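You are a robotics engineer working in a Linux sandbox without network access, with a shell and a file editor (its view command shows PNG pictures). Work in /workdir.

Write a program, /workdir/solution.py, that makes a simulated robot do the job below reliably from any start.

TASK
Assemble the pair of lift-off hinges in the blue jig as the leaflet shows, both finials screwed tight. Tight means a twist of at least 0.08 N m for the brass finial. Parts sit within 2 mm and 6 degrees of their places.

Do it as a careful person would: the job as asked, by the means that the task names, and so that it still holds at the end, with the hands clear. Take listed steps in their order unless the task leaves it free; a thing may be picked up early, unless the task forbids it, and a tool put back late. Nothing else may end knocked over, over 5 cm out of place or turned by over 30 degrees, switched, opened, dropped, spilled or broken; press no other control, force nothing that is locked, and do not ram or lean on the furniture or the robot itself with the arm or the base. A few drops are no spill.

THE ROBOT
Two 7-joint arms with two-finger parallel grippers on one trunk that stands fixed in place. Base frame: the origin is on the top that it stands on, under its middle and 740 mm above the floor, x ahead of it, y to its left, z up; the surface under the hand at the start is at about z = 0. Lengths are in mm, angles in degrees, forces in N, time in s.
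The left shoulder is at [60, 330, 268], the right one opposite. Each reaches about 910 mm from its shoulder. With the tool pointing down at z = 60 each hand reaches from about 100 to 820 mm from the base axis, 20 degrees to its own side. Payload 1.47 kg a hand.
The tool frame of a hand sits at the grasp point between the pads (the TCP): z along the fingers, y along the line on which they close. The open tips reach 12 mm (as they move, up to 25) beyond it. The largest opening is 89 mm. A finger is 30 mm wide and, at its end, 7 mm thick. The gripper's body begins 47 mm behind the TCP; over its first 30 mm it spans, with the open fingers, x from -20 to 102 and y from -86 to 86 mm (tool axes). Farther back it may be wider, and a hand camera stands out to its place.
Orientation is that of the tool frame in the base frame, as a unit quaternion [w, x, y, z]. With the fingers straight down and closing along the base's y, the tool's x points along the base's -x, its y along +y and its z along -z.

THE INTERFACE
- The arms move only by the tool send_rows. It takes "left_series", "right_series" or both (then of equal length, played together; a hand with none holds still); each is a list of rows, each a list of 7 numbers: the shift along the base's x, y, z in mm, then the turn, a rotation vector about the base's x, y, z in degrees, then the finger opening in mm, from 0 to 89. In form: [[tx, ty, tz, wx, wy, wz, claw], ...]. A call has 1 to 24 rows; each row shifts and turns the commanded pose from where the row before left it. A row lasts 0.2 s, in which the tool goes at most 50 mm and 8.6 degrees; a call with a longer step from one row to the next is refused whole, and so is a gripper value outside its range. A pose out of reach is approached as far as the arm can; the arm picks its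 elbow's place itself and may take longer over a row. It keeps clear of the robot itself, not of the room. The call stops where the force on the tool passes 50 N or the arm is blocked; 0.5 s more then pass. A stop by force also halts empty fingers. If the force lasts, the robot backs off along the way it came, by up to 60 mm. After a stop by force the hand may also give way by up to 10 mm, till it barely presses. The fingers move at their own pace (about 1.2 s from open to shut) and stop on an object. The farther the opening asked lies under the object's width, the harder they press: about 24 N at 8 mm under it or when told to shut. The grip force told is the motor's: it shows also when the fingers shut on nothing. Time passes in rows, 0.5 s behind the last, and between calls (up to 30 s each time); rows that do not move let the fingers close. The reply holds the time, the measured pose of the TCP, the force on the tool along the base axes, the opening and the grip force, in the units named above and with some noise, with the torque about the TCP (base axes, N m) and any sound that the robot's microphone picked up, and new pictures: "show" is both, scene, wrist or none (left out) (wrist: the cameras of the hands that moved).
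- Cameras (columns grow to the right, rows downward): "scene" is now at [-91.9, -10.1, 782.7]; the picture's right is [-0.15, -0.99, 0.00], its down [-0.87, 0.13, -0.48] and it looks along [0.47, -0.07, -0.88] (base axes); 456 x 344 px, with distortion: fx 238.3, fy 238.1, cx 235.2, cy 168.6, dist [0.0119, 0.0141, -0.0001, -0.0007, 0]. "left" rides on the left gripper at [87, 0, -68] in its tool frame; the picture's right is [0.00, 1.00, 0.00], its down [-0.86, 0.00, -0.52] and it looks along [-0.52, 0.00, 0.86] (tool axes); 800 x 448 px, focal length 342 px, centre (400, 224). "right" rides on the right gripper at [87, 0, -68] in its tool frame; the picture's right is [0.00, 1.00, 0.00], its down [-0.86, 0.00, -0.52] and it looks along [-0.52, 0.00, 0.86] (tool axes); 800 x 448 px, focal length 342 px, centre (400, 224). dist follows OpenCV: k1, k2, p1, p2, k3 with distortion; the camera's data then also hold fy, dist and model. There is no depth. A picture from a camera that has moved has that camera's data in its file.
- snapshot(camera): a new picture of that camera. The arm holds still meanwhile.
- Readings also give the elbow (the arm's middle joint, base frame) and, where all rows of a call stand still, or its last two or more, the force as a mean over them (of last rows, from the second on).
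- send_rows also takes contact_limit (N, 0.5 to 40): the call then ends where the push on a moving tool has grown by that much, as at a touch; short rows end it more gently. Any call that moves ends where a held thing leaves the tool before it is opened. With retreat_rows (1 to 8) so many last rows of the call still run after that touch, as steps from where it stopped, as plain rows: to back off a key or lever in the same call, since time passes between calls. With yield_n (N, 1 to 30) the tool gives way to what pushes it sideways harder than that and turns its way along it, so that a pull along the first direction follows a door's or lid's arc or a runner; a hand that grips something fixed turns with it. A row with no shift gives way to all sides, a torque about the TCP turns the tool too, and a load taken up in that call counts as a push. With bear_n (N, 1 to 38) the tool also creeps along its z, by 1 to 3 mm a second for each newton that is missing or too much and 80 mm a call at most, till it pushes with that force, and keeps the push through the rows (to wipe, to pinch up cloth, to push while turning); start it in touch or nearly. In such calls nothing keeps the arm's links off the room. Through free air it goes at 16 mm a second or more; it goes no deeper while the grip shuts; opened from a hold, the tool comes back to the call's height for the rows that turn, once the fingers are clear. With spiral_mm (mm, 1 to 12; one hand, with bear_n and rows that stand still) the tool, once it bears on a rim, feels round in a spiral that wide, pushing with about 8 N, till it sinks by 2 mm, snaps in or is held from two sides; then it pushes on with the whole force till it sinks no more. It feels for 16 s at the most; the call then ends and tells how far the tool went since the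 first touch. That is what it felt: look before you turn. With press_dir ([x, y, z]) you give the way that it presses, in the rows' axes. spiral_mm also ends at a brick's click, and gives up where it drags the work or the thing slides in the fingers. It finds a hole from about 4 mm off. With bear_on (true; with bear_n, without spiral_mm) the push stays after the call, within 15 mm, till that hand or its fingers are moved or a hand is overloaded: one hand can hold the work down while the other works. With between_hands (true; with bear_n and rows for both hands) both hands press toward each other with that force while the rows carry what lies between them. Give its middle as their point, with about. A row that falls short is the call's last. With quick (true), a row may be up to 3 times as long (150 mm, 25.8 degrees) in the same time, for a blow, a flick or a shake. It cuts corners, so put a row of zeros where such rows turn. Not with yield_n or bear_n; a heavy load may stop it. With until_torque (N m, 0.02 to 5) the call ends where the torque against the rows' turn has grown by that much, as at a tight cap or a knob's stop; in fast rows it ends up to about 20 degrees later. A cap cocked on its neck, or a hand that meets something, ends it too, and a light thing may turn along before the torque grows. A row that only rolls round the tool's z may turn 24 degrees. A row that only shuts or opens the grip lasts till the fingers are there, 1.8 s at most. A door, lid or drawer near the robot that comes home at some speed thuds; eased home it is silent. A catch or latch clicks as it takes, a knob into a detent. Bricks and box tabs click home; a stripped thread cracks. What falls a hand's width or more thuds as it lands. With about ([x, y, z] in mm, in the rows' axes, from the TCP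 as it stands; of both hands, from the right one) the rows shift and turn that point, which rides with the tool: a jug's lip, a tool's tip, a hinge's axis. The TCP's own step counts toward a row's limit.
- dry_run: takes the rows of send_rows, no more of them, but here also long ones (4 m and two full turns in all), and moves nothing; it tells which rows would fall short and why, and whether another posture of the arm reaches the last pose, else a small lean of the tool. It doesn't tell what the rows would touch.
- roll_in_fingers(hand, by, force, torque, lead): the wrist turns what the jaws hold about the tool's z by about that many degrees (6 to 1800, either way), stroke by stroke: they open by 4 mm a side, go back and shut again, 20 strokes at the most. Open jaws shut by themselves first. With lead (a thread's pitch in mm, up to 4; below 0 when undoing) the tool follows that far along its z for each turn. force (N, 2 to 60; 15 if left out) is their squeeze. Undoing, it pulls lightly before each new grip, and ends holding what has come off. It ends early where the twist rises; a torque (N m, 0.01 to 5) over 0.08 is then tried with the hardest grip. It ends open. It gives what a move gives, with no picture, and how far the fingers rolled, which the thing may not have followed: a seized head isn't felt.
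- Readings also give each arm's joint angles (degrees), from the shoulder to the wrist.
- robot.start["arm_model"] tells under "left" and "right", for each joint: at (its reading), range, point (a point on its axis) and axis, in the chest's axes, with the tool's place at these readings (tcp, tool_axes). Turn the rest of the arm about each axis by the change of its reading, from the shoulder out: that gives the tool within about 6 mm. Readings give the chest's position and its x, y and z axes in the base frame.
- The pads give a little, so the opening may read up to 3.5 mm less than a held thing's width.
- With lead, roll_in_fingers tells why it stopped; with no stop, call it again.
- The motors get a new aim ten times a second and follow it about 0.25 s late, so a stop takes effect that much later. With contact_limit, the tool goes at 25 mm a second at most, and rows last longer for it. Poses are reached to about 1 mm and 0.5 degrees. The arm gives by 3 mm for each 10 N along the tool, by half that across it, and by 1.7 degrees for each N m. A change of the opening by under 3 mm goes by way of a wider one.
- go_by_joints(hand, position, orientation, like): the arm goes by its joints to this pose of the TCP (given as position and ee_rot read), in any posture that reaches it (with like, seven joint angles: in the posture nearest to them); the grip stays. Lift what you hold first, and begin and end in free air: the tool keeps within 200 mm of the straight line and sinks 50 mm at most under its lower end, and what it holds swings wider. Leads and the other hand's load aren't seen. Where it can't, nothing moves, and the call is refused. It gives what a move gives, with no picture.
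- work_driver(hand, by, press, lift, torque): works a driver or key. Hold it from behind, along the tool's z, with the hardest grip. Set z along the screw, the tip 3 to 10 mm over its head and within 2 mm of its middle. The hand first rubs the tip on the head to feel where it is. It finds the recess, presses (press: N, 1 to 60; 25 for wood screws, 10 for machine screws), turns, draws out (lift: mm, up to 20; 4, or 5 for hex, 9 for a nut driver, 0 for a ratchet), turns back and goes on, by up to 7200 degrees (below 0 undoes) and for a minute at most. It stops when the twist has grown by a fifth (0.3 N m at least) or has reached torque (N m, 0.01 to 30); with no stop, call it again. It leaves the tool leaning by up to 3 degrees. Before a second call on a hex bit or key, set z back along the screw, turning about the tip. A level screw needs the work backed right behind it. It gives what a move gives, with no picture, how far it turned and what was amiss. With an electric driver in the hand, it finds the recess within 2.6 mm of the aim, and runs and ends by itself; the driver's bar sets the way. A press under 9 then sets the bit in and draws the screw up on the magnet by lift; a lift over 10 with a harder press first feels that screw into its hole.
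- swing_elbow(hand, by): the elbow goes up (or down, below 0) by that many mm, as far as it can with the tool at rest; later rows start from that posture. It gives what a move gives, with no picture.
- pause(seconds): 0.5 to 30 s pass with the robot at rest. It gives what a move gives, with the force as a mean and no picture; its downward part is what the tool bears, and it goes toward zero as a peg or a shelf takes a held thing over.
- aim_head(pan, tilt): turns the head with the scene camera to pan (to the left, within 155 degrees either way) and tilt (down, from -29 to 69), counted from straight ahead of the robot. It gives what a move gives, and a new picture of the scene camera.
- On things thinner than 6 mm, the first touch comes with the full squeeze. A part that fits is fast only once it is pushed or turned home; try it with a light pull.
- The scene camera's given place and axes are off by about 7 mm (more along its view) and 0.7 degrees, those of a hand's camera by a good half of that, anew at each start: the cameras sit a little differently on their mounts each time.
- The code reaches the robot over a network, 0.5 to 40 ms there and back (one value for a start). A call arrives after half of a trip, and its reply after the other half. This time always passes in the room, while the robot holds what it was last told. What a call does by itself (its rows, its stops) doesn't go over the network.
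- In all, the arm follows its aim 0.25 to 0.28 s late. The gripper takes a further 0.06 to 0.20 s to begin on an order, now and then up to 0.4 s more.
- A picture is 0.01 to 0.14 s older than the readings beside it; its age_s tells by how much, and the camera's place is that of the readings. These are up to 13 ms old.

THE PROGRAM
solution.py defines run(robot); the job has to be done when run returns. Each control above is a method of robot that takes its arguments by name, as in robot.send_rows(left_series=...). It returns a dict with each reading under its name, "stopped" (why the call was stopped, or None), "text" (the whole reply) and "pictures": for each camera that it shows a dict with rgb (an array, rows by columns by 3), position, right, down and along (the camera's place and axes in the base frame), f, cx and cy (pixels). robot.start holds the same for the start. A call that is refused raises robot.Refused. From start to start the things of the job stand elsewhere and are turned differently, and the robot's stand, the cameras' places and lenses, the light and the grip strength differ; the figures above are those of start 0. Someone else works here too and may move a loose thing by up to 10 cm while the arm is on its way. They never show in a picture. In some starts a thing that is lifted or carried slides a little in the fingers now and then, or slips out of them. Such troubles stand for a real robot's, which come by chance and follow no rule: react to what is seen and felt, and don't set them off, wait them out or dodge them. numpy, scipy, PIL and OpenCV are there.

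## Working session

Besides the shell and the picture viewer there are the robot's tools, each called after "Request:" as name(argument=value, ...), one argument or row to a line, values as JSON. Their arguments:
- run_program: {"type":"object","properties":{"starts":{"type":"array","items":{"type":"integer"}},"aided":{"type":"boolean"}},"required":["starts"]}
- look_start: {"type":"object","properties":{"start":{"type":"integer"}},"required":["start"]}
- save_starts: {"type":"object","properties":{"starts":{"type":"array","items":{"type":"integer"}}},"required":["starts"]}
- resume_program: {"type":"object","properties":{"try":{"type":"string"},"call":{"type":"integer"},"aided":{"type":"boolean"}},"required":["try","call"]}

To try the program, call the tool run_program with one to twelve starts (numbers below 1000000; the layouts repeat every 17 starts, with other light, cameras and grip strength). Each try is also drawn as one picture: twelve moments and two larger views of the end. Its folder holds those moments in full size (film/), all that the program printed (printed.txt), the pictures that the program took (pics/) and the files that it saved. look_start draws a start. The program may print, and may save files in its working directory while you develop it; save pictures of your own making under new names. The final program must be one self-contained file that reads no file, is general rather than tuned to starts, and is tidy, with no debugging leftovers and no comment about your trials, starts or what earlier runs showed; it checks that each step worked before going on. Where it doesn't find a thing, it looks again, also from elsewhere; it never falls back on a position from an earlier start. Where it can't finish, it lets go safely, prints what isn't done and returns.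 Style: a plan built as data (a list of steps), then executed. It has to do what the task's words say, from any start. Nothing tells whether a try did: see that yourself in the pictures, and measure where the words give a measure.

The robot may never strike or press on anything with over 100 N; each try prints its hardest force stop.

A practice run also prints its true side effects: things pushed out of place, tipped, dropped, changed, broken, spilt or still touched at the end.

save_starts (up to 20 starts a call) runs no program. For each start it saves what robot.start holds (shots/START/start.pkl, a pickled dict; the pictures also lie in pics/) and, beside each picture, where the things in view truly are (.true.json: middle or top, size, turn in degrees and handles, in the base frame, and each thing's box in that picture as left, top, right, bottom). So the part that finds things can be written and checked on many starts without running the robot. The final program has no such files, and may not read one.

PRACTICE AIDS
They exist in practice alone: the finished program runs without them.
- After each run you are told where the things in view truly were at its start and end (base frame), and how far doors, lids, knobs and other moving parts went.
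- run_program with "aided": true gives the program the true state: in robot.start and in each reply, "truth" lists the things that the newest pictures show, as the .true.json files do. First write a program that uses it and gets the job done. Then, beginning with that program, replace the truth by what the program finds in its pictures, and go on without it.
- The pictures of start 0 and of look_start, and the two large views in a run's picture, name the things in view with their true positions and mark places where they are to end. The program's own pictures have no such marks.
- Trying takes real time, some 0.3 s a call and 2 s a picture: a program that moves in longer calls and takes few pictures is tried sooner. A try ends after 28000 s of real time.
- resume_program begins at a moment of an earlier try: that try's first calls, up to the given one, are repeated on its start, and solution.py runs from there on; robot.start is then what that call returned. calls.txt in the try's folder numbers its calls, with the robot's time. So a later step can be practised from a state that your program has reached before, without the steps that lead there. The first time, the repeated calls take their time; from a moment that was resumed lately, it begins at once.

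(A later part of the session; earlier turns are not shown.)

```bash
cd /workdir && wc -l src/*.py && cat dev/trace.py && cat dev/tr.sh && cat dev/mk.sh
```

```text
  237 src/10_geometry.py
  107 src/20_shapes.py
  227 src/30_vision.py
  117 src/40_search.py
  147 src/50_arm.py
  225 src/55_grasps.py
  148 src/60_bench.py
  162 src/70_crew.py
  418 src/80_job.py
 1788 total


# ---- development tracing (not part of the final program)
import pickle, time, builtins, traceback
np.set_printoptions(suppress=True, precision=2, linewidth=200)
LOG=[]; EVENTS=[]; _T=open('trace.txt','w'); _t0=time.time(); STATE=dict(calls=0,truth=[],job=None)
def say(*a):
    builtins.print(*a,file=_T,flush=True)
def print(*a):
    say('!!',*a); builtins.print(f"[c{STATE['calls']}]",*a)
def P(p): return f"{np.round(p.p,1)} r{np.round(to_rotvec(p.R),1)}"
class Spy:
    def __init__(s,robot): s._r=robot
    def __getattr__(s,n):
        v=getattr(s._r,n)
        if n in('start','Refused'): return v
        def call(**k):
            STATE['calls']+=1
            r=v(**k)
            if n=='dry_run' and 'every row is in reach' not in r['text']: say('      dry:',r['text'].replace(' hand would fall short','').replace(' (1 is at the shoulder)','').split('(',1)[-1][:110].replace('\n',' '))
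            if n=='roll_in_fingers': say('   roll',STATE['calls'],{a:b for a,b in r.items() if not a.startswith(('left_','right_','chest','head','text','pictures','truth'))},r[k['hand']+'_position'])
            if r.get('truth'): STATE['truth']=r['truth']
            return r
        return call
_follow=Arm.follow
def follow(s,poses,**k):
    try: return _follow(s,poses,**k)
    finally:
        r=s.last; e=s.pose.p-poses[-1].p; sw,tw=swing_and_twist(s.pose.R)
        say(f"   c{STATE['calls']} {s.name[0]} t{r['time']} n{len(poses)} p{np.round(s.pose.p,1)} y{tw*s.side%360:.0f} l{norm(sw):.0f} e{np.round(e,1)} F{r[s.name+'_wrist_force']} w{s.opening} j{[round(j) for j in s.joints]}",*k.values(),'TOUCH' if 'changed by as much' in (s.stopped or '') else (s.stopped or '')[:190],{a:b for a,b in r.items() if not a.startswith(('left','right','chest','head','time','text','pictures','truth','stopped'))} or '')
Arm.follow=follow
_read=Arm.read
def read(s,r): s.last=r; _read(s,r)
Arm.read=read
_View=View.__init__
def vinit(s,picture,calibration,opening=None):
    _View(s,picture,calibration,opening); s.index=len(LOG); job=STATE['job']
    LOG.append(dict(pic={k:v for k,v in picture.items() if k!='rgb'},png=cv2.imencode('.png',np.asarray(picture['rgb']))[1],cal=calibration,opening=opening,call=STATE['calls'],truth=STATE['truth'],
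        parts={k:(p.pose.R,p.pose.p,p.done) for k,p in job.bench.parts.items()},
        arms=[(a.pose.R,a.pose.p,a.opening,a.load and (a.load.kind,a.load.side,a.hold.R,a.hold.p,a.use)) for a in job.crew.arms]))
    say(f'   c{STATE["calls"]} view {s.index}')
View.__init__=vinit
def true_of(b):
    T=[t for t in STATE['truth'] if b.kind in t['name']]
    if not T: return ''
    t=min(T,key=lambda t:norm(b.middle-t['centre'])); return f"| true {t['centre']} yaw {t['yaw']} tilt {t['tilt']}"
def B(b): return f"{b.kind} mid {b.middle.round(1)} tilt {angle_between(b.pose.R[:,2],Z):.1f} az {math.degrees(math.atan2(b.pose.R[1,2],b.pose.R[0,2])):.0f} sup {b.support:.2f} merit {b.merit:.2f}"
def wrap(cls,name,before=None,after=None):
    f=getattr(cls,name)
    def g(s,*a,**k):
        t=time.process_time()
        if before: say(before(s,*a))
        r=f(s,*a,**k)
        if after: say(after(s,r,*a),f'({time.process_time()-t:.1f}s)')
        return r
    setattr(cls,name,g)
_depth=[0]
_judge,_part_at=Search.judge,Search.part_at
def judge(s,pose,*a,**k):
    b=_judge(s,pose,*a,**k)
    if not _depth[0] and s.views: say('      judge',[v.index for v in s.views],B(b),'moved',(b.middle-pose.at(b.shape.middle)).round(1))
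    return b
def part_at(s,spot):
    _depth[0]+=1
    try: b=_part_at(s,spot)
    finally: _depth[0]-=1
    say('      spot',spot.round(0),[v.index for v in s.views],B(b)); return b
Search.judge,Search.part_at=judge,part_at
wrap(Job,'attempt',lambda s,step,*p:f"=== {step} {[x.name for x in p]} c{STATE['calls']} real {time.time()-_t0:.0f}")
wrap(Bench,'recognise',None,lambda s,r,p,*a:f"  recognise {r} {B(p)[:-20]} {true_of(p)}")
wrap(Bench,'measure_fixtures',None,lambda s,r,v:f"  jig {P(s.jig)} {[round(float(b.support),2) for b in s.fixtures]} {v[0].calibration.mount} {v[-1].calibration.mount}")
wrap(Bench,'measure_leaflet',None,lambda s,r,*a:f"  leaflet {P(s.leaflet[0].pose)}")
def hold_text(s,r,arm,V):
    return f"  hold after  {P(arm.hold)} {[v.index for v in V]} sup {r.support:.2f} mid {arm.load.middle.round(1)} tilt {angle_between(arm.load.pose.R[:,2],Z):.1f} {true_of(arm.load)}"
_drift=drift
def drift(b,v,e):
    d=_drift(b,v,e); say(f'  drift {b.kind} {v.index} {e.index} {d:.2f}'); return d
wrap(Arm,'unwind',lambda s,g:f'  unwind {s.name} from {s.pose.p.round()} {s.joints}',lambda s,r,g:f'  unwound c{STATE["calls"]} t{s.last["time"]} {s.joints} {s.stopped}')
wrap(Job,'check_hold',lambda s,arm,*a:f"  hold before {P(arm.hold)}",hold_text)
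wrap(Crew,'side_view',lambda s,a:'- side view',lambda s,r,a:f'  side view {r.index} from {(r.camera.p-a.load.middle).round()}')
wrap(Job,'clasp',lambda s,arm,p,g:f"  clasp {arm.name} use {g.use} cost {g.cost:.2f} hold {P(g.hold)}")
wrap(Job,'approach',None,lambda s,r,p,w:f"  approach {r[0].name} use {r[1].use} cost {r[1].cost:.1f} open {r[1].opening:.0f} stroke {r[1].stroke} room {r[1].room(p,s.bench.obstacles(p)):.1f}")
for n in('take','hand_over','set_down','carry_to_station'): wrap(Job,n,lambda s,*a,n=n:f"- {n}")
wrap(Bench,'measure_hinge',None,lambda s,r,*a:f'  hinge aside {r.round(1)}')
wrap(Crew,'find',lambda s,p:f"- find {p.name}")
wrap(Job,'lower',None,lambda s,r,arm,t,a:f"  short {r:.1f} off {(arm.pose.p-t.p).round(1)}")
wrap(Job,'check',None,lambda s,r,f:'\n'.join(f"  final {p.name} off {np.round(p.off_goal(),1)} d{(p.middle-p.goal.at(p.shape.middle)).round(1)} sup {p.support:.2f} {true_of(p)}" for p in s.bench.parts.values() if p.side==f.side and p.kind!='pin'))
_init=Job.__init__
def jinit(s,robot): _init(s,robot); STATE['job']=s
Job.__init__=jinit
def savelog():
    b=STATE['job'].bench
    for e in LOG: c=e.pop('cal'); e.update(mount=c.mount,shift=c.shift,cam=id(c))
    pickle.dump(dict(views=LOG,fixtures=[(f.pose.R,f.pose.p) for f in b.fixtures],leaflet=[(f.pose.R,f.pose.p) for f in b.leaflet]),open('log.pkl','wb'))
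_run=run
def run(robot):
    try: _run(Spy(robot))
    except Exception: say(traceback.format_exc()); raise
    finally:
        builtins.print('calls',STATE['calls'],'pictures',len(LOG),'real',round(time.time()-_t0),'cpu',round(time.process_time())); savelog()
# tr.sh run [from-pattern] [to-pattern]: the trace without the plain moves
sed -n "/${2:-===}/,/${3:-NEVERMATCH}/p" /workdir/runs/$1/trace.txt | grep -v "view [0-9]*$" | grep -v "^   c[0-9]* [lr] t.* j\[[^]]*\] \(7\|20\|4\|3\|10\)\? *$" | grep -v "hold before\|dry:" | sed 's/ F\[[^]]*\]//; s/ j\[[^]]*\]//; s/([0-9.]*s)//; s/\.0\([],]\)/\1/g; s/  */ /g' | uniq | cut -c1-${W:-160}
cd /workdir; cat src/[1-9]*.py dev/trace.py ${1:+dev/$1.py} > solution.py; python3 -m py_compile solution.py && rm -rf __pycache__
```

```bash
cd /workdir && cat src/10*.py src/20*.py src/50*.py
```

```text
import collections
import functools
import itertools
import math

import cv2
import numpy as np
from scipy.ndimage import distance_transform_edt
from scipy.spatial.transform import Rotation

X, Y, Z = np.eye(3)
HANDS = ("left", "right")
RANDOM = np.random.default_rng(0)


# ---------------------------------------------------------------- geometry

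def vec(*values):
    return np.array(values, float)


def unit(v):
    v = np.asarray(v, float)
    return v / np.maximum(np.linalg.norm(v, axis=-1, keepdims=True), 1e-9)


def norm(v):
    return float(np.linalg.norm(v))


def turn(axis, degrees):
    return Rotation.from_rotvec(unit(axis) * math.radians(degrees)).as_matrix()


def from_rotvec(degrees):
    return Rotation.from_rotvec(np.radians(degrees)).as_matrix()


def to_rotvec(R):
    return np.degrees(Rotation.from_matrix(R).as_rotvec())


def angle_between(a, b):
    return math.degrees(math.acos(np.clip(unit(a) @ unit(b), -1, 1)))


def rotation_between(a, b):
    """The least rotation that takes the direction a to b."""
    return turn(np.cross(a, b) + 1e-9 * X, angle_between(a, b))


def axes_from(z, x):
    """The right-handed axes with this z, and with x as near to the given one as can be."""
    z = unit(z)
    y = np.cross(z, x)
    if norm(y) < 1e-6:
        y = np.cross(z, np.roll(z, 1) + vec(0.1, 0.2, 0.3))
    y = unit(y)
    return np.column_stack([np.cross(y, z), y, z])


class Pose:
    """A rigid placement: axes R and origin p."""

    def __init__(self, R=None, p=(0, 0, 0)):
        self.R = np.eye(3) if R is None else np.array(R, float)
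        self.p = np.array(p, float)

    def __matmul__(self, other):
        return Pose(self.R @ other.R, self.R @ other.p + self.p)

    def inv(self):
        return Pose(self.R.T, -self.R.T @ self.p)

    def at(self, points):
        return np.asarray(points, float) @ self.R.T + self.p

    def local(self, points):
        return (np.asarray(points, float) - self.p) @ self.R

    def shifted(self, by):
        return Pose(self.R, self.p + by)

    def nudged(self, step):
        """Moved by three lengths and three angles in its own axes."""
        return self @ Pose(from_rotvec(step[3:]), step[:3])

    def step_to(self, other):
        between = self.inv() @ other
        return np.r_[between.p, to_rotvec(between.R)]

    def toward(self, other, share):
        spin = to_rotvec(other.R @ self.R.T)
        return Pose(from_rotvec(spin * share) @ self.R, self.p + (other.p - self.p) * share)


class Shape:
    """A rigid thing: the edges that pictures show of it, and the solids that it is made of."""

    def __init__(self, bore=0.0):
        self.lines, self.circles, self.rods, self.domes, self.boxes = [], [], [], [], []
        self.bore = bore        # the radius of a hole along z that one can see through

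    @property
    def spans(self):
        """The corners of a box round each solid."""
        return [*self.boxes, *(((-r, -r, z0), (r, r, z1)) for z0, z1, r in self.rods),
                *(((-r, -r, z - r), (r, r, z + r)) for z, r in self.domes)]

    def bounds(self):
        return np.min([lo for lo, _ in self.spans], axis=0), np.max([hi for _, hi in self.spans], axis=0)

    @property
    def middle(self):
        return np.mean(self.bounds, axis=0)

    def skin(self):
        """300 points spread evenly over the surface, and for each its share of the area, along the normal."""
        lo, hi = self.bounds
        depth = norm(hi - lo) / 100
        points = np.random.default_rng(0).uniform(lo - depth, hi + depth, (200000, 3))
        gap = self.distance(points)
        outside = (gap > 0) & (gap < depth) & (np.hypot(points[:, 0], points[:, 1]) >= self.bore)
        points, gap = points[outside][:12000], gap[outside][:12000]
        normals = unit(np.stack([self.distance(points + 0.01 * axis) - gap for axis in (X, Y, Z)], -1))
        points = points - normals * gap[:, None]
        keys, nearest, owner, chosen = np.c_[points, 3 * depth * normals], np.full(len(points), np.inf), 0, []
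        for i in range(300):
            chosen.append(nearest.argmax())
            apart = ((keys - keys[chosen[-1]]) ** 2).sum(axis=1)
            owner, nearest = np.where(apart < nearest, i, owner), np.minimum(apart, nearest)
        areas = np.stack([np.bincount(owner, normals[:, axis], 300) for axis in range(3)], -1)
        return points[chosen], areas / len(points)

    def probes(self):
        """Points along the edges of the solids, for telling how near they come to other solids."""
        wire = Shape()
        for lo, hi in self.boxes:
            wire.box(lo, hi)
        for z0, z1, radius in self.rods:
            for z in np.linspace(z0, z1, 2 + int((z1 - z0) / max(radius, 8))):
                wire.circle((0, 0, z), radius)
        for (z, radius), axis in itertools.product(self.domes, (X, Y)):
            wire.circle((0, 0, z), radius, axis)
        spacing = np.clip(np.ptp(self.bounds, axis=0).max() / 20, 3, 6)
        return np.vstack([wire.outline(X, spacing)[0], *(end for line in wire.lines for end in line)])

    def loop(self, *corners):
        self.lines += [(vec(*a), vec(*b)) for a, b in zip(corners, corners[1:] + corners[:1])]

    def box(self, a, b, edges="all"):
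        lo, hi = np.minimum(a, b).astype(float), np.maximum(a, b).astype(float)
        self.boxes.append((lo, hi))
        ring = [(lo[0], lo[1]), (hi[0], lo[1]), (hi[0], hi[1]), (lo[0], hi[1])]
        if edges:
            self.loop(*[(x, y, hi[2]) for x, y in ring])
        if edges == "all":
            self.loop(*[(x, y, lo[2]) for x, y in ring])
            self.lines += [(vec(x, y, lo[2]), vec(x, y, hi[2])) for x, y in ring]

    def circle(self, centre, radius, axis=Z):
        self.circles.append((vec(*centre), radius, axes_from(axis, X)))

    def rod(self, z0, z1, radius, rims):
        """A cylinder round the shape's z axis; rims are the circles at both ends, as (radius, depth)."""
        sunk = max(depth for _, depth in rims)
        self.rods.append((z0 + sunk, z1 - sunk, radius))
        for rim, depth in rims:
            self.circle((0, 0, z0 + depth), rim)
            self.circle((0, 0, z1 - depth), rim)

    def outline(self, eye, spacing):
        """Points and tangents on all edges and silhouettes, as seen from eye (own axes)."""
        lines = list(self.lines)
        reach = max(norm(eye[:2]), 1e-6)
        for z0, z1, radius in self.rods:
            spread = math.acos(min(radius / reach, 1.0))
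            for side in (-spread, spread):
                a = math.atan2(eye[1], eye[0]) + side
                foot = vec(radius * math.cos(a), radius * math.sin(a), 0)
                lines.append((foot + z0 * Z, foot + z1 * Z))
        circles = list(self.circles)
        for z, radius in self.domes:
            sight = eye - z * Z
            near = radius / norm(sight)
            circles.append((z * Z + sight * near ** 2, radius * math.sqrt(1 - near ** 2), axes_from(sight, X)))
        points, tangents = [], []
        for a, b in lines:
            count = max(1, int(norm(b - a) / spacing + 0.37))
            points.append(a + np.outer((np.arange(count) + 0.5) / count, b - a))
            tangents.append(np.tile(unit(b - a), (count, 1)))
        for centre, radius, axes in circles:
            count = max(8, int(2 * math.pi * radius / spacing + 0.37))
            a = np.arange(count) * 2 * math.pi / count
            points.append(centre + radius * np.c_[np.cos(a), np.sin(a)] @ axes[:, :2].T)
            tangents.append(np.c_[-np.sin(a), np.cos(a)] @ axes[:, :2].T)
        return np.vstack(points), np.vstack(tangents)

    def hides(self, points, eye, swell=-0.2):
        """Which points lie behind one of the solids, grown by swell, as seen from eye (own axes)."""
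        sight = eye - points
        sight = np.where(np.abs(sight) < 1e-9, 1e-9, sight)
        hidden = np.zeros(len(points), bool)

        def slab(lo, hi, columns):
            a = (lo - swell - points[:, columns]) / sight[:, columns]
            b = (hi + swell - points[:, columns]) / sight[:, columns]
            return np.minimum(a, b).max(axis=1), np.maximum(a, b).min(axis=1)

        def round_span(offset, direction, radius):
            aa = (direction ** 2).sum(axis=1)
            middle = -(offset * direction).sum(axis=1) / aa
            half = np.sqrt(np.maximum(middle ** 2 - ((offset ** 2).sum(axis=1) - (radius + swell) ** 2) / aa, 0))
            return middle - half, middle + half

        spans = [slab(lo, hi, slice(0, 3)) for lo, hi in self.boxes]
        for z0, z1, radius in self.rods:
            (a, b), (c, d) = slab(z0, z1, slice(2, 3)), round_span(points[:, :2], sight[:, :2], radius)
            spans.append((np.maximum(a, c), np.minimum(b, d)))
        spans += [round_span(points - z * Z, sight, radius) for z, radius in self.domes]
        for enter, leave in spans:
            hidden |= np.maximum(enter, 0) < np.minimum(leave, 1) - 1e-9
        return hidden

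    def distance(self, points):
        """The signed distance of points (own axes) from the solids."""
        def boxed(q):
            return np.linalg.norm(np.maximum(q, 0), axis=-1) + np.minimum(q.max(axis=-1), 0)

        gaps = [boxed(np.maximum(lo - points, points - hi)) for lo, hi in self.boxes]
        radial, height = np.hypot(points[..., 0], points[..., 1]), points[..., 2]
        gaps += [boxed(np.stack([radial - r, np.maximum(z0 - height, height - z1)], -1)) for z0, z1, r in self.rods]
        gaps += [np.hypot(radial, height - z) - r for z, r in self.domes]
        return np.min(gaps, axis=0)


# ---------------------------------------------------------------- the things of the job (mm)
# The jig's axes: x across it, y along it to the left. A part's z is its axis as assembled,
# from its lower end; a leaf's x points from the knuckle to the plate.

JIG_TOP, BLOCK_TOP, STATION = 10.0, 24.0, 66.0
KNUCKLE, LEAF_HEIGHT, RING_HEIGHT, PIN_LENGTH = 47.0, 100.0, 6.0, 76.0


def slotted_blocks(shape, side, floor, top, walls, slots, pockets):
    for spans, gap in ((slots, 4.2), (pockets, 10.2)):
        for (y0, y1), half in itertools.product(spans, (1, -1)):
            shape.box((half * gap, side * y0, floor), (half * 17, side * y1, top), "top")
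    for y0, y1 in walls:
        shape.box((-17, side * y0, floor), (17, side * y1, top), "top")


def jig_shape():
    shape = Shape()
    shape.box((-36, -149.9, 0.8), (36, 149.9, 9.3))
    for side in (1, -1):
        slotted_blocks(shape, side, 9, 28, [(18.3, 23.8), (118.2, 123.6)], [(25.5, 55.8), (76.2, 116.5)], [(57.5, 74.5)])
        for x in (-26, 26):
            shape.box((x - 6, side * 134, 9), (x + 6, side * 146, 16), None)
    return shape


def rack_shape(side):
    shape = Shape()
    shape.box((-27.8, -87.7, 0.8), (27.8, 87.7, 7.6))
    slotted_blocks(shape, side, 7, 36.5, [(-77.4, -71.9), (-9.9, -4.4), (18.4, 23.9), (75.8, 81.4)],
                   [(-51.7, -11.5), (25.6, 55.8)], [(-70.1, -53.3), (57.4, 74.2)])
    return shape


def block_shape(side):
    shape = Shape()
    shape.box((-20.1, -70.1, 0.8), (20.1, 70.1, BLOCK_TOP))
    shape.circle((0, side * 45, BLOCK_TOP), 4)
    return shape


def leaf_shape(knuckle_from, width, hole_columns):
    shape = Shape()
    shape.rod(knuckle_from, knuckle_from + KNUCKLE, 8, [(8, 0.5), (7.5, 0), (5.3, 0), (4.2, 1.1)])
    shape.box((8.2, -1.5, 0), (width, 1.5, LEAF_HEIGHT))
    outer, inner = hole_columns
    for (x, z), y in itertools.product(((outer, 12), (inner, 37), (inner, 63), (outer, 88)), (1.5, -1.5)):
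        shape.circle((x, y, z), 2, Y)
    return shape


def pin_shape():
    shape = Shape()
    shape.rod(0, PIN_LENGTH, 3.9, [(3.9, 0.9), (3, 0)])
    return shape


def ring_shape():
    shape = Shape(bore=4.5)
    shape.rod(0, RING_HEIGHT, 7.9, [(7.9, 0.1), (4.5, 0)])
    return shape


def finial_shape():
    shape = Shape()
    shape.rod(0, 6, 3.3, [(3, 0)])
    shape.rod(5, 19, 8.3, [(8.3, 0.8)])
    shape.domes.append((19, 7.5))
    return shape


def solid(boxes=(), rods=()):
    shape = Shape()
    shape.rods = list(rods)
    for a, b in boxes:
        shape.box(a, b)
    return shape


SHAPES = {"frame leaf": leaf_shape(0, 50, (38, 29)), "door leaf": leaf_shape(53, 40, (30, 22)),
          "pin": pin_shape(), "ring": ring_shape(), "finial": finial_shape(),
          "jig": jig_shape(), "leaflet": solid([((0, -210, 0), (1.5, 210, 297))])}
FIXTURES = ("jig", "rack", "block")
COLOURS = {"frame leaf": "steel", "door leaf": "steel", "pin": "steel", "ring": "brass", "finial": "brass",
           "jig": "blue", "leaflet": "paper"}


def tip_reach(opening):
    """How far the finger tips stand beyond the TCP: the fingers swing on 55 mm links."""
    return math.sqrt(55 ** 2 - ((min(opening, 89) - 18) / 2) ** 2) - 30


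@functools.lru_cache(maxsize=None)
def hand_shape(opening, whole=True):
    """The fingers with their links and, for the whole hand, its body, camera and wrist, in the tool's axes."""
    tip, half, boxes = tip_reach(opening), opening / 2, [((-20, -50, -80), (20, 50, -47))]
    for s in (1, -1):
        boxes += [((-15.5, s * half, tip - 40), (15.5, s * (half + 7), tip)),
                  ((-10, s * half, tip - 40), (10, s * (half + 13), tip - 14)),
                  ((-17, s * (half + 2), tip - 54), (17, s * (half + 20), tip - 36)),
                  ((-17, s * (half + 8), -75), (17, s * (half + 43), tip - 50))]
    if not whole:
        return solid(boxes)
    boxes += [((-40, -62, -150), (40, 62, -77)), ((-62, -35, -145), (-30, 35, -92)), ((40, -46, -105), (106, 46, -50))]
    return solid(boxes, [(-325, -150, 55)])


# ---------------------------------------------------------------- one arm

DOWN = np.diag([-1.0, 1, -1])
SHOULDER = vec(60, 330, 268)
EASY_JOINTS = [0, -35, 0, 130, 0, 85, -90]


class Trouble(Exception):
    """Something did not go as planned."""


class Stuck(Trouble):
    """An arm does not get to where it should."""


def attitude(yaw, lean=0.0):
    """Tool axes with the fingers down, turned by yaw, and leaning so that they point to the camera's side."""
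    return turn(Z, yaw) @ turn(Y, lean) @ DOWN


def swing_and_twist(R):
    """Tool axes as a rotation vector that tips the fingers from the vertical, and a yaw."""
    swing = to_rotvec(rotation_between(-Z, R[:, 2]))
    level = from_rotvec(-swing) @ R @ DOWN
    return swing, math.degrees(math.atan2(level[1, 0], level[0, 0]))


class Arm:
    def __init__(self, robot, name):
        self.robot, self.name, self.side = robot, name, 1 if name == "left" else -1
        self.calibration, self.camera_gaps = Calibration(), []
        self.load, self.hold, self.use = None, None, None    # what it holds, how it lies in the tool's axes, and what for
        self.hold_view = None                                # its own picture of the load, from when the hold was known
        self.read(robot.start)
        self.aim, self.claw = self.pose, min(self.opening, 89.0)

    def read(self, reply):
        w, x, y, z = reply[self.name + "_ee_rot"]
        self.pose = Pose(Rotation.from_quat([x, y, z, w]).as_matrix(), reply[self.name + "_position"])
        self.opening, self.joints = reply[self.name + "_width"], reply[self.name + "_joint angles"]
        self.stopped = reply["stopped"]
        if self.load:
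            self.load.pose = self.pose @ self.hold

    def wrist(self, pose):
        """Where the wrist stands from the shoulder: ahead, to the outer side, and above."""
        return pose.at((0, 0, -247)) * (1, self.side, 1) - SHOULDER

    def bearing(self, pose):
        ahead, outward, _ = self.wrist(pose)
        return math.degrees(math.atan2(-outward, ahead))

    def strain(self, pose):
        """A guess at how awkward a pose is for the arm; above 1 it may be out of reach."""
        (swing, yaw), wrist = swing_and_twist(pose.R), self.wrist(pose)
        roll = (yaw * self.side + 0.6 * self.bearing(pose) + 10) % 360 - 180
        span = norm(wrist - 76 * unit(wrist * (1, 1, 0)))
        return ((roll / 160) ** 4 + (norm(swing) / 90) ** 2 + max(210 - norm(wrist[:2]), 0) / 45
                + max(150 - span, 0) / 40 + max(span - 500, 0) / 70)

    def bodies(self, pose, opening=None):
        """The hand and its load with the TCP at this pose."""
        hand = Body("hand", hand_shape(round(self.opening if opening is None else opening)), pose)
        return [hand, self.load.moved(pose @ self.hold)] if self.load else [hand]

    def sweep(self, path, step=40.0, spin=8.0, other_way=False):
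        """The poses, one for each row, along a path. Wide turns go the way that the last joint has room for."""
        poses, roll = [self.aim], self.joints[6]
        for goal in path:
            start = poses[-1]
            (swing, yaw), (end_swing, end_yaw) = swing_and_twist(start.R), swing_and_twist(goal.R)
            roll += 0.6 * (self.bearing(goal) - self.bearing(start))
            twist = (end_yaw - yaw + 180) % 360 - 180
            if abs(twist) > 25:
                ways = sorted((twist, twist - math.copysign(360, twist)), key=lambda way: abs(roll + self.side * way))
                twist = ways[other_way]
            roll += self.side * twist
            count = max(1, math.ceil(norm(goal.p - start.p) / step), math.ceil(math.hypot(norm(end_swing - swing), twist) / spin))
            for share in np.arange(1, count + 1) / count:
                R = from_rotvec(swing + (end_swing - swing) * share) @ attitude(yaw + twist * share)
                poses.append(Pose(R, start.p + (goal.p - start.p) * share))
        return poses[1:]

    def rows(self, poses):
        return [[*map(float, b.p - a.p), *map(float, to_rotvec(b.R @ a.R.T)), float(self.claw)]
                for a, b in zip([self.aim, *poses], poses)]

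    def can_follow(self, poses):
        corners = poses[::-math.ceil(len(poses) / 24)][::-1]
        try:
            return "every row is in reach" in self.robot.dry_run(**{self.name + "_series": self.rows(corners)})["text"]
        except self.robot.Refused:
            return False

    def follow(self, poses, **options):
        """Sends the rows. Tells whether all of them ran."""
        for first in range(0, len(poses), 24):
            start, batch = self.pose, poses[first:first + 24]
            self.read(self.robot.send_rows(**{self.name + "_series": self.rows(batch)}, **options))
            miss = self.pose.step_to(batch[-1])
            if not self.stopped and (norm(miss[:3]) > 10 or norm(miss[3:]) > 5):
                self.stopped = f"the {self.name} arm fell short of its aim"
            self.aim = self.pose if self.stopped else batch[-1]
            if self.load and (self.opening < 1.2 or "left the tool" in (self.stopped or "")):
                lost, self.load = self.load, None
                behind = unit(start.p - self.pose.p) * min(60, norm(start.p - self.pose.p))
                lost.pose = lost.pose.shifted(vec(*behind[:2], 10 - lost.middle[2]))
                self.grip(30)
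                raise Trouble(f"the {lost.name} has slipped out of the {self.name} hand")
            if self.stopped:
                return False
        return True

    def go(self, poses):
        if not self.follow(poses):
            raise Stuck(self.stopped)

    def move(self, goal, step=40.0):
        self.go(self.sweep([goal], step))

    def feel(self, goal, force, step=3.0):
        """Goes slowly toward goal. Tells whether a touch ended the way."""
        return not self.follow(self.sweep([goal], step, 2.0), contact_limit=force)

    def creep(self, goal, trust=0.0):
        """A slow move through free air, after which the aim is corrected by this share of the arm's error."""
        if self.feel(goal, 7, 5):
            raise Trouble(f"the {self.name} hand met something on its way")
        self.aim = self.aim.toward(self.pose, trust)

    def unwind(self, goal):
        """Goes to a pose in free air by the joints, into the posture that leaves them most room."""
        x, y, z, w = map(float, Rotation.from_matrix(goal.R).as_quat())
        self.read(self.robot.go_by_joints(hand=self.name, position=goal.p.tolist(), orientation=[w, x, y, z], like=EASY_JOINTS))
        self.aim = self.pose

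    def grip(self, opening):
        self.claw = opening
        self.follow([self.aim])

    def look(self):
        view = View(self.robot.snapshot(camera=self.name)["pictures"][self.name], self.calibration, self.opening)
        self.camera_gaps.append(self.pose.p - (view.given @ MOUNT.inv()).p)
        self.calibration.shift = np.mean(self.camera_gaps, axis=0)
        return view
```

```bash
cd /workdir && cat src/55*.py src/60*.py
```

```text
# ---------------------------------------------------------------- ways to take hold of a part

# What a grasp is good for: assembly, a change of hands, standing a part up, moving it, or only pushing it along.
FIT, PASS, STAND, SHIFT, PUSH = range(5)
HOVER = 45.0

# From its upper end: where the fingers are on a part's x axis, how far down its z axis the tips come, the width there,
# and how much of that depth may be given up to a lean of the hand.
FROM_ABOVE = {"frame leaf": (29, 72, 3, 0), "door leaf": (26, 72, 3, 0), "pin": (0, 55, 7.8, 4),
              "ring": (0, 1.1, 15.8, 1.8), "finial": (0, 9, 16.6, 3)}
# From its side: places along its z axis with the x of both sides there, and how far past them the tips may come.
ACROSS = {"door leaf": ([(25, 8.2, 40), (33, 8.2, 40), (17, 8.2, 40)], (5, 1.4)),
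          "frame leaf": ([(25, -8, 50), (35, -8, 50)], (5, 1.4)),
          "pin": ([(18, -3.9, 3.9), (8, -3.9, 3.9)], (3.4,)),
          "ring": ([(3, -7.9, 7.9), (8, -7.9, 7.9)], (7, 4)),
          "finial": ([(z, -8.3, 8.3) for z in (12, 9, 15, 18, 20, 22)], (7.3, 5, 3))}
# Anyhow: two corners between which the middle of a pinch may lie, the axis along which the fingers shut, and the width.
PINCHES = {"door leaf": [((24, 0, 10), (24, 0, 36), X, 31.8), ((16, 0, 60), (16, 0, 90), X, 48),
                         ((24, 0, 10), (36, 0, 90), Y, 3), ((0, -3, 76.5), (0, 3, 76.5), Z, KNUCKLE)],
           "frame leaf": [((29, 0, 64), (29, 0, 90), X, 41.8), ((21, 0, 10), (21, 0, 40), X, 58),
                          ((24, 0, 10), (46, 0, 90), Y, 3), ((0, -3, 23.5), (0, 3, 23.5), Z, KNUCKLE)],
           "pin": [((0, 0, 4), (0, 0, 72), X, 7.8), ((0, 0, 38), (0, 0, 38), Z, PIN_LENGTH)],
           "ring": [((0, 0, 2), (0, 0, 4), X, 15.8), ((0, 0, 3), (6, 0, 3), Z, RING_HEIGHT)],
           "finial": [((0, 0, 8), (0, 0, 19), X, 16.6)]}
FINGERS = solid([((-15, -7, -15), (15, 7, tip_reach(0)))])       # the shut fingers' ends


class Grasp:
    """The tool's pose at a part, for fingers that shut to width there; or for shut ones that go on by stroke."""

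    def __init__(self, use, tool, part_pose, width, cost, play=None, stroke=None):
        self.use, self.tool, self.part_pose, self.width, self.cost, self.stroke = use, tool, part_pose, width, cost, stroke
        self.hold = tool.inv() @ part_pose
        self.opening = min(width + (play if play is not None else 12 if width > 25 else 17 if width > 5 else 21), 89)
        self.up = Z if use == PUSH else steepest(tool.R[:, 1])

    def above(self, height):
        return self.tool.shifted(height * self.up)

    def room(self, part, others):
        """How far the hand stays from other things on its way; 0 if there is no way."""
        down = [Body("hand", hand_shape(round(self.opening)), self.above(height)) for height in (3.5, 10, 18, 30, HOVER)]
        along = [down[0].moved(self.above(1).shifted(share * self.stroke)) for share in np.linspace(0, 1, 7) if self.use == PUSH]
        room = 8.0
        for hand in down + along:
            room = hand.room(others, room)
            if room < 1.5 or hand.heights.min() < 2 or hand in down and hand.room([part], 2) < 2:
                return 0
        return room * (Body("hand", hand_shape(round(self.width)), self.above(3.5)).room(others, 1) > -0.5)


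def steepest(normal):
    """The way up within the plane that has this normal."""
    return unit(Z - normal * normal[2] + 1e-6 * X)


def levelled(direction):
    """A direction, tipped toward the level by as much as the fingers put up with."""
    level = unit(direction * (1, 1, 0) + 1e-6 * X)
    return unit(direction + (level - direction) * min(1, 12 / max(angle_between(level, direction), 1)))


def flipped(part_pose, kind):
    middle = SHAPES[kind].middle
    return part_pose @ Pose(turn(X, 180), middle - turn(X, 180) @ middle)


def tool_from_above(kind, spin=0, lean=0):
    """The tool's pose in the axes of a part that it holds for assembly; with spin 0 the camera is on a leaf's knuckle side."""
    x, tips, width, spare = FROM_ABOVE[kind]
    R = attitude(spin, lean)
    rising = R[:, 0] * np.sign(lean)
    corner = vec(x, 0, tips) - rising * (1, 1, 0) * min(15, spare / max(rising[2], 1e-6))
    return Pose(R, corner + 15 * rising - tip_reach(width) * R[:, 2])


def grasps_from_above(kind, pose):
    width = FROM_ABOVE[kind][2]
    if pose.R[2, 2] < 0.5:
        return
    if "leaf" in kind:
        yield from (Grasp(FIT, pose @ tool_from_above(kind, spin), pose, width, spin / 180) for spin in (0, 180))
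        return
    for spin, lean in itertools.product(range(0, 360, 15), (0, 12, -12, 22, -22)):
        spun = Pose(axes_from(pose.R[:, 2], X) @ turn(Z, spin), pose.p)
        use = STAND if kind == "finial" and lean else FIT
        yield Grasp(use, spun @ tool_from_above(kind, 0, lean), spun, width, abs(lean) / 40)


def grasps_across(kind, pose):
    """Grasps from the side after which a part can be stood up, or be taken by the other hand."""
    axis = pose.R[:, 2]
    if abs(axis[2]) > 0.93:
        return
    if "leaf" not in kind:
        pose = Pose(axes_from(axis, np.cross(Z, axis)), pose.p)
    closing = levelled(pose.R[:, 0])
    down = unit(np.cross(closing, axis))
    down = down * -np.sign(down[2])
    places, depths = ACROSS[kind]
    leans = (30, 45, 60) if kind in ("finial", "ring") else (0, 15, -15)
    for (rank, (z, *sides)), depth, lean, sense in itertools.product(enumerate(places), depths, leans, (1, -1)):
        contacts, width = pose.at([(x, 0, z) for x in sides]), sides[1] - sides[0]
        sine, cosine = math.sin(math.radians(lean)), math.cos(math.radians(lean))
        forward = down * cosine - axis * sine
        corner = contacts.mean(axis=0) + down * (depth + abs(np.diff(contacts @ down)[0]) / 2)
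        tips = corner - 15 * np.sign(lean) * (axis * cosine + down * sine)
        tool = Pose(axes_from(forward, sense * np.cross(closing, forward)), tips - forward * tip_reach(width))
        hand, cost = Body("hand", hand_shape(round(width)), tool), 0.05 * (depths[0] - depth)
        if forward[2] > -0.45:
            continue
        if kind in ("finial", "ring"):
            line = tool.local(pose.at(np.outer(np.linspace(*((6, 18.5) if kind == "finial" else (0, 6)), 26), Z)))
            gripped = np.mean((np.abs(line[:, 0]) < 15) & (line[:, 2] < tip_reach(width)))
            if gripped >= 0.33 and (kind == "ring" or pose.local(tool.at(hand.shape.probes))[:, 2].min() > 0.5):
                yield Grasp(STAND, tool, pose, width, cost + 2 * (1 - gripped))
        elif hand.room([Body("hand", hand_shape(25), pose @ tool_from_above(kind, 90 * (kind == "pin")))]) >= 15:
            cost += 0.1 * rank + 0.3 * (tool.R[:, 0] @ axis > 0) + abs(lean) / 30 * (1 + abs(z - 55) / 20)
            yield Grasp(PASS, tool, pose, width, cost)


def useful_grasps(part):
    poses = [part.pose, flipped(part.pose, part.kind)] if part.kind in ("pin", "ring") else [part.pose]
    return [grasp for pose in poses for family in (grasps_from_above, grasps_across) for grasp in family(part.kind, pose)]


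@functools.lru_cache(maxsize=None)
def hand_points(opening):
    """Points on the edges of the hand, closest together on the fingers."""
    fingers = Shape()
    for lo, hi in hand_shape(opening).boxes:
        if hi[2] > 0:
            fingers.box(lo, hi)
    return np.vstack([fingers.outline(X, 3)[0], hand_shape(opening).probes])


class TightSpot:
    """Finds pinches and pushes that get a part out from between other things."""

    def __init__(self, part, others):
        self.part, self.slides = part, list(self.ways_out(part, others))
        self.points = part.pose.at(np.vstack([part.shape.probes, part.shape.skin[0]]))
        self.corner, heights = part.middle[:2] - 300, np.zeros((600, 600), np.float32)
        blocks = [body.pose.at(list(itertools.product(*zip(*span)))) for body in others for span in body.shape.spans]
        for corners in sorted(blocks, key=lambda corners: corners[:, 2].max()):
            outline = cv2.convexHull(np.round(corners[:, :2] - self.corner).astype(np.int32))
            cv2.fillConvexPoly(heights, outline, round(corners[:, 2].max()))
        self.tops = np.unique(heights)
        self.beside = np.dstack([distance_transform_edt(heights < top) - distance_transform_edt(heights >= top)
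                                 for top in self.tops]).astype(np.float32)

    @staticmethod
    def ways_out(part, others):
        """The costs and shifts by which a part can slide to where it has more room; it may rub along things."""
        def rooms(shift):
            return np.array([part.moved(part.pose.shifted(shift + height * Z)).room(others, 20) for height in (0, 6)])

        now = rooms(0)
        for bearing in range(0, 360, 5):
            for length in range(7, 80, 7):
                shift = turn(Z, bearing) @ X * length
                then = rooms(shift)
                if then[0] < min(now[0], 0) - 2:
                    break
                if max(then - now) > 3:
                    yield length / 50 + (20 - then.mean()) / 5, shift

    def room(self, points):
        """Roughly how far the points stay from the other things, each taken as an upright prism."""
        x, y = np.clip(points[:, :2] - self.corner + 0.5, 0, 599).astype(int).T
        gaps = np.maximum(self.beside[y, x], 3 * (points[:, 2:].astype(np.float32) - self.tops) + 3)
        return gaps.min() - 0.02 * np.count_nonzero(gaps < 0)

    def pinch(self, which, spin, first, second, skew, lean, aside, depth, play, sense):
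        """A grasp made of these numbers, with its least margin."""
        part = self.part
        lo, hi, axis, width = PINCHES[part.kind][int(which)]
        pose = part.pose if "leaf" in part.kind else part.pose @ Pose(turn(Z, spin))
        across, contact = pose.R @ axis, pose.at(lo + np.subtract(hi, lo) * (first, first, second))
        closing = turn(Z, skew * (width < 20)) @ levelled(across)
        forward = turn(closing, lean) @ -steepest(closing)
        R = axes_from(forward, math.copysign(1, sense) * np.cross(closing, forward))
        tool = Pose(R, contact + R @ (aside, 0, depth + abs(across @ forward) * width / 2 - tip_reach(width)))
        cost = 4 / depth + 4 / (15 - abs(aside)) + 6 / play + norm(contact - part.middle) / 40 + abs(skew) / 30
        grasp = Grasp(SHIFT, tool, pose, width, cost + 3 * abs(closing[2]) * (width > 7), play)
        hand = tool.at(hand_points(round(grasp.opening)))
        return grasp, min(self.room(hand), 2 * part.gap(hand).min() - 2.5, 50 * (-0.45 - forward[2]))

    def push(self, which, target, bearing, behind, lower, yaw, lean, roll):
        """A stroke of the shut fingers made of these numbers, with its least margin."""
        (cost, shift), point = self.slides[int(which)], self.points[int(target)]
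        way, R = unit(shift), attitude(yaw, lean) @ turn(X, roll)
        tool = Pose(R, point - behind * turn(Z, bearing) @ way)
        tool.p[2] = point[2] - lower - (FINGERS.probes @ R[2]).min()
        before, after = (FINGERS.distance(tool.local(self.points - ahead * way)) for ahead in (0, 8))
        lever = np.cross(way, self.points[after < after.min() + 1].mean(axis=0) - self.part.middle)[2]
        hand = tool.at(hand_points(0)) - Z
        rooms = [self.room(hand + share * shift) for share in (0, 0.25, 0.5, 0.75, 1.1)]
        cost += abs(lever) / 10 + 5 / max(-after.min(), 1)
        return Grasp(PUSH, tool, self.part.pose, 0, cost, 0, shift + 4 * way), min(*rooms, 3 * before.min() - 6, -1 - 2 * after.min())

    def breed(self, make, lows, highs, arms):
        """Grasps made of random numbers between lows and highs; the best are varied further, each by itself."""
        def rank(values):
            grasp, margin = make(*values)
            tightness = 6 / min(margin, 6) if margin > 2 else 11 - 4 * margin
            return grasp.cost + tightness + min(arm.strain(grasp.tool) for arm in arms)

        spread, highs = np.subtract(highs, lows), np.subtract(highs, 1e-6)
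        draws = sorted(RANDOM.uniform(lows, highs, (4000, len(lows))), key=rank)[:20]
        for scale in np.geomspace(0.2, 0.02, 20):
            steps = RANDOM.normal(0, scale, (len(draws), 15, len(lows))) * spread
            steps *= RANDOM.random(steps.shape) < 0.4
            draws = [min([draw, *np.clip(draw + tries, lows, highs)], key=rank) for draw, tries in zip(draws, steps)]
        return [grasp for grasp, margin in itertools.starmap(make, draws) if margin > 1]

    def grasps(self, arms):
        found = self.breed(self.pinch, (0, 0, 0, 0, -12, -60, -12.5, 1.4, 5.5, -1),
                           (len(PINCHES[self.part.kind]), 360, 1, 1, 12, 60, 12.5, 15, 17, 1), arms)
        if self.slides:
            found += self.breed(self.push, (0, 0, -90, 8, 0, -180, -55, -35),
                                (len(self.slides), len(self.points), 90, 25, 8, 180, 55, 35), arms)
        return found


# ---------------------------------------------------------------- what stands on the table

# A part's place in the jig: its yaw at the left station, its height, and how far above that it begins to enter.
PLACES = {"frame leaf": (90, 10, 18), "pin": (0, 22, 35), "ring": (0, 57, 41), "door leaf": (-90, 10, 35),
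          "finial": (0, 105, 4)}
# Where a part is first looked for, on the jig's left: its yaw, its middle, and how far round that it may lie.
STORES = {"frame leaf": (90, (20, 239, 58), 0), "pin": (0, (-85, 195, 46), 0), "ring": (0, (-85, 240, 27), 75),
          "door leaf": (0, (0, 240, 5), 720), "finial": (0, (0, 240, 13), 720)}
LOOSE = ("finial", "door leaf")
HOLDERS = (("rack", rack_shape, (20, 280, 0)), ("block", block_shape, (-85, 240, 0)))
LEAFLET_MIDDLE, LEAFLET_LEAN = (230, 0, 134), 29.5
PATCH = vec(-290, -470, 0), vec(190, 470, 0)      # the corners of this job's patch of the table, from the jig
CONVINCING = 0.42                                 # the least merit at which a part counts as found


def name_of(kind, side):
    return f"{HANDS[side < 0]} {kind}"


class Part(Body):
    def __init__(self, kind, side, jig):
        (yaw, height, self.entry), (store_yaw, store, self.scatter) = PLACES[kind], STORES[kind]
        self.side, self.goal = side, jig @ Pose(turn(Z, side * yaw), (0, side * STATION, height))
        self.store = jig @ Pose(turn(Z, side * store_yaw), vec(1, side, 1) * store) @ Pose(None, -SHAPES[kind].middle)
        super().__init__(kind, SHAPES[kind], self.store)
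        self.name = name_of(kind, side)
        self.sure, self.done = False, False      # whether its pose is known, and whether it is assembled
        self.failures, self.misses = 0, 0        # how often a step with it went wrong, and how often it did not enter
        self.fumbles = collections.Counter()     # how often each sort of grasp was tried where it lies

    def off_goal(self):
        """How far it is from its place: aside and in height (mm), and in angle (degrees)."""
        shift = self.middle - self.goal.at(self.shape.middle)
        angles = [angle_between(self.pose.R[:, i], self.goal.R[:, i]) for i in ((0, 2) if "leaf" in self.kind else (2,))]
        return norm(shift[:2]), shift[2], min(angles[0], 180 - angles[0]) if self.kind in ("pin", "ring") else max(angles)


class Bench:
    def __init__(self):
        self.table = Body("table", solid([((-100, -700, -40), (700, 700, 0))]), Pose())
        self.posts = [Body("robot", solid(rods=[(0, 70, 50), (0, 350, 42)]), Pose())]
        self.posts += [Body("robot", solid(rods=[(0, 14, 65), (0, 330, 51)]), Pose(None, (60, side * 330, 0))) for side in (1, -1)]
        self.jig, self.fixtures, self.leaflet, self.limits, self.parts = Pose(None, (300, 0, 0)), [], [], [], {}

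    def known(self, but=None):
        return [*self.posts, *self.fixtures, *self.leaflet, *(part for part in self.parts.values() if part is not but)]

    def obstacles(self, but=None):
        return self.known(but) + self.limits

    def hinges(self):
        """The two hinges as they will stand in the end."""
        return [part.moved(part.goal) for part in self.parts.values()]

    def set_leaflet(self, pose):
        self.leaflet = [Body("leaflet", solid([((0, -212, -6), (170, 212, 297))]), pose)]

    def glimpse_jig(self, view):
        """Finds the jig roughly. The leaflet behind it, the wall and the neighbours' patches are kept clear of."""
        search = Search("jig", [view], self.posts)
        for spot in search.spots((100, -500, 12), (600, 500, 12), 5)[:1]:
            pose = search.standing(spot, (30, 30), 80, np.eye(3))[0]
            self.jig = Pose(pose.R, pose.p * (1, 1, 0))
            R = self.jig.R @ turn(Y, LEAFLET_LEAN)
            self.set_leaflet(Pose(R, self.jig.at(LEAFLET_MIDDLE) - R @ SHAPES["leaflet"].middle))
            zones = [((700, -700, 0), (800, 700, 500))]
            for side in (1, -1):
                zones += [((-100, pose.p[1] + side * PATCH[1][1], 0), (700, side * 900, 45)),
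                          ((-100, side * 700, 0), (700, side * 900, 200))]
            self.limits = [Body("limit", solid([zone]), Pose()) for zone in zones]
            return True
        return False

    def measure_fixtures(self, views):
        """Fits the jig, the racks and the blocks, and with them the hand cameras' places on their mounts."""
        pose = Search("jig", views, self.posts).standing(self.jig.at(SHAPES["jig"].middle), (40, 40), 10, self.jig.R)[0]
        layout = [("jig", SHAPES["jig"], vec(0, 0, 0))]
        layout += [(kind, shape(side), place * vec(1, side, 1)) for kind, shape, place in HOLDERS for side in (1, -1)]
        plates, calibrations = Shape(), list(dict.fromkeys(view.calibration for view in views))
        for _, shape, place in layout:
            plates.box(*(shape.boxes[0] + place), "top")
        whole = Body("jig", plates, Pose(pose.R, pose.p * (1, 1, 0)), FLAT)
        fit([whole], views, (16, 12, 8, 6, 4), calibrations=calibrations, spacing=5)
        fixtures = [Body(kind, shape, whole.pose @ Pose(None, place), np.divide(FLAT, 5)) for kind, shape, place in layout]
        fit(fixtures, views, (3, 2, 2), calibrations=calibrations, spacing=3)
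        if fixtures[0].support < 0.55:
            raise Trouble("the pictures do not show the jig clearly")
        self.jig, self.fixtures = fixtures[0].pose, fixtures

    def measure_leaflet(self, views, scene):
        search = Search("leaflet", [scene, *views], self.posts)
        poses = search.standing(self.jig.at(LEAFLET_MIDDLE), (110, 220), 20, self.jig.R @ turn(Y, LEAFLET_LEAN))
        sheets = [Body("leaflet", search.shape, pose, (10, 10, 0.3, 1, 0.05, 2)) for pose in poses[:3]]
        for sheet in sheets:
            fit([sheet], views, (20, 14, 8, 4, 2), spacing=5)
        self.set_leaflet(max(sheets, key=lambda sheet: sheet.support).pose)

    def list_parts(self, views):
        self.parts = {}
        for kind in PLACES:
            for side in (1, -1):
                part = self.parts[kind, side] = Part(kind, side, self.jig)
                part.sure = self.recognise(part, views, [] if part.scatter else [part.store], part.middle, part.scatter)
            left, right = self.parts[kind, 1], self.parts[kind, -1]
            if left.middle[1] < right.middle[1]:
                left.pose, left.sure, right.pose, right.sure = right.pose, right.sure, left.pose, left.sure

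    def measure_hinge(self, side, views, screens=()):
        """Fits what is assembled at a station, where it has a little play. Returns how far its top part stands aside."""
        stack = [part for part in self.parts.values() if part.side == side and part.done]
        if not stack:
            return np.zeros(3)
        bodies = [part.moved(part.pose, (0.5, 0.5, 0.01, 0.01, 0.01, 1)) for part in stack]
        fit(bodies, views, (6, 4, 2, 2), [*self.fixtures[:1], *screens], spacing=1.5)
        shown = [body.pose.p - part.goal.p for part, body in zip(stack, bodies) if body.support > 0.45 and part.kind != "ring"]
        aside = ([stack[-1].pose.p - stack[-1].goal.p] + shown)[-1] * (1, 1, 0)
        for part in stack:
            part.pose = part.goal.shifted(aside)
        return aside

    def review(self, views):
        """Finds all the loose parts anew."""
        for part in self.parts.values():
            if part.scatter and not part.done:
                part.sure = self.recognise(part, views, [part.pose], part.middle, 130)

    def recognise(self, part, views, guesses, centre, reach):
        """Seeks the part at the guessed poses, and by its colour within reach of centre. Tells whether it is found."""
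        known, found = self.known(part), []
        for pose in guesses:
            middle = pose.at(part.shape.middle)
            body = Search(part.kind, views, known, middle).confirm(pose, (1, 1, 1, 0.5, 0.5, 1))
            if body.merit > CONVINCING and norm(body.middle - middle) < 5:
                found.append((body.merit + 0.03, body))
                centre, reach = middle, min(reach, 1.5 * np.ptp(part.shape.bounds, axis=0).max()) * (middle[2] < 40)
        lo, hi = np.maximum(centre - reach, self.jig.p + PATCH[0]), np.minimum(centre + reach, self.jig.p + PATCH[1])
        for bottom, top in ((3, 51), (57, 123)) if reach else ():
            for spot in Search(part.kind, views, known).spots((*lo[:2], bottom), (*hi[:2], top))[:4]:
                body = Search(part.kind, views, known, spot).part_at(spot)
                found.append((body.merit, body))
            if any(merit > CONVINCING for merit, _ in found):
                break
        merit, body = max(found, key=lambda pair: pair[0], default=(0, None))
        if merit > CONVINCING:
            part.pose = body.pose
        return merit > CONVINCING
```

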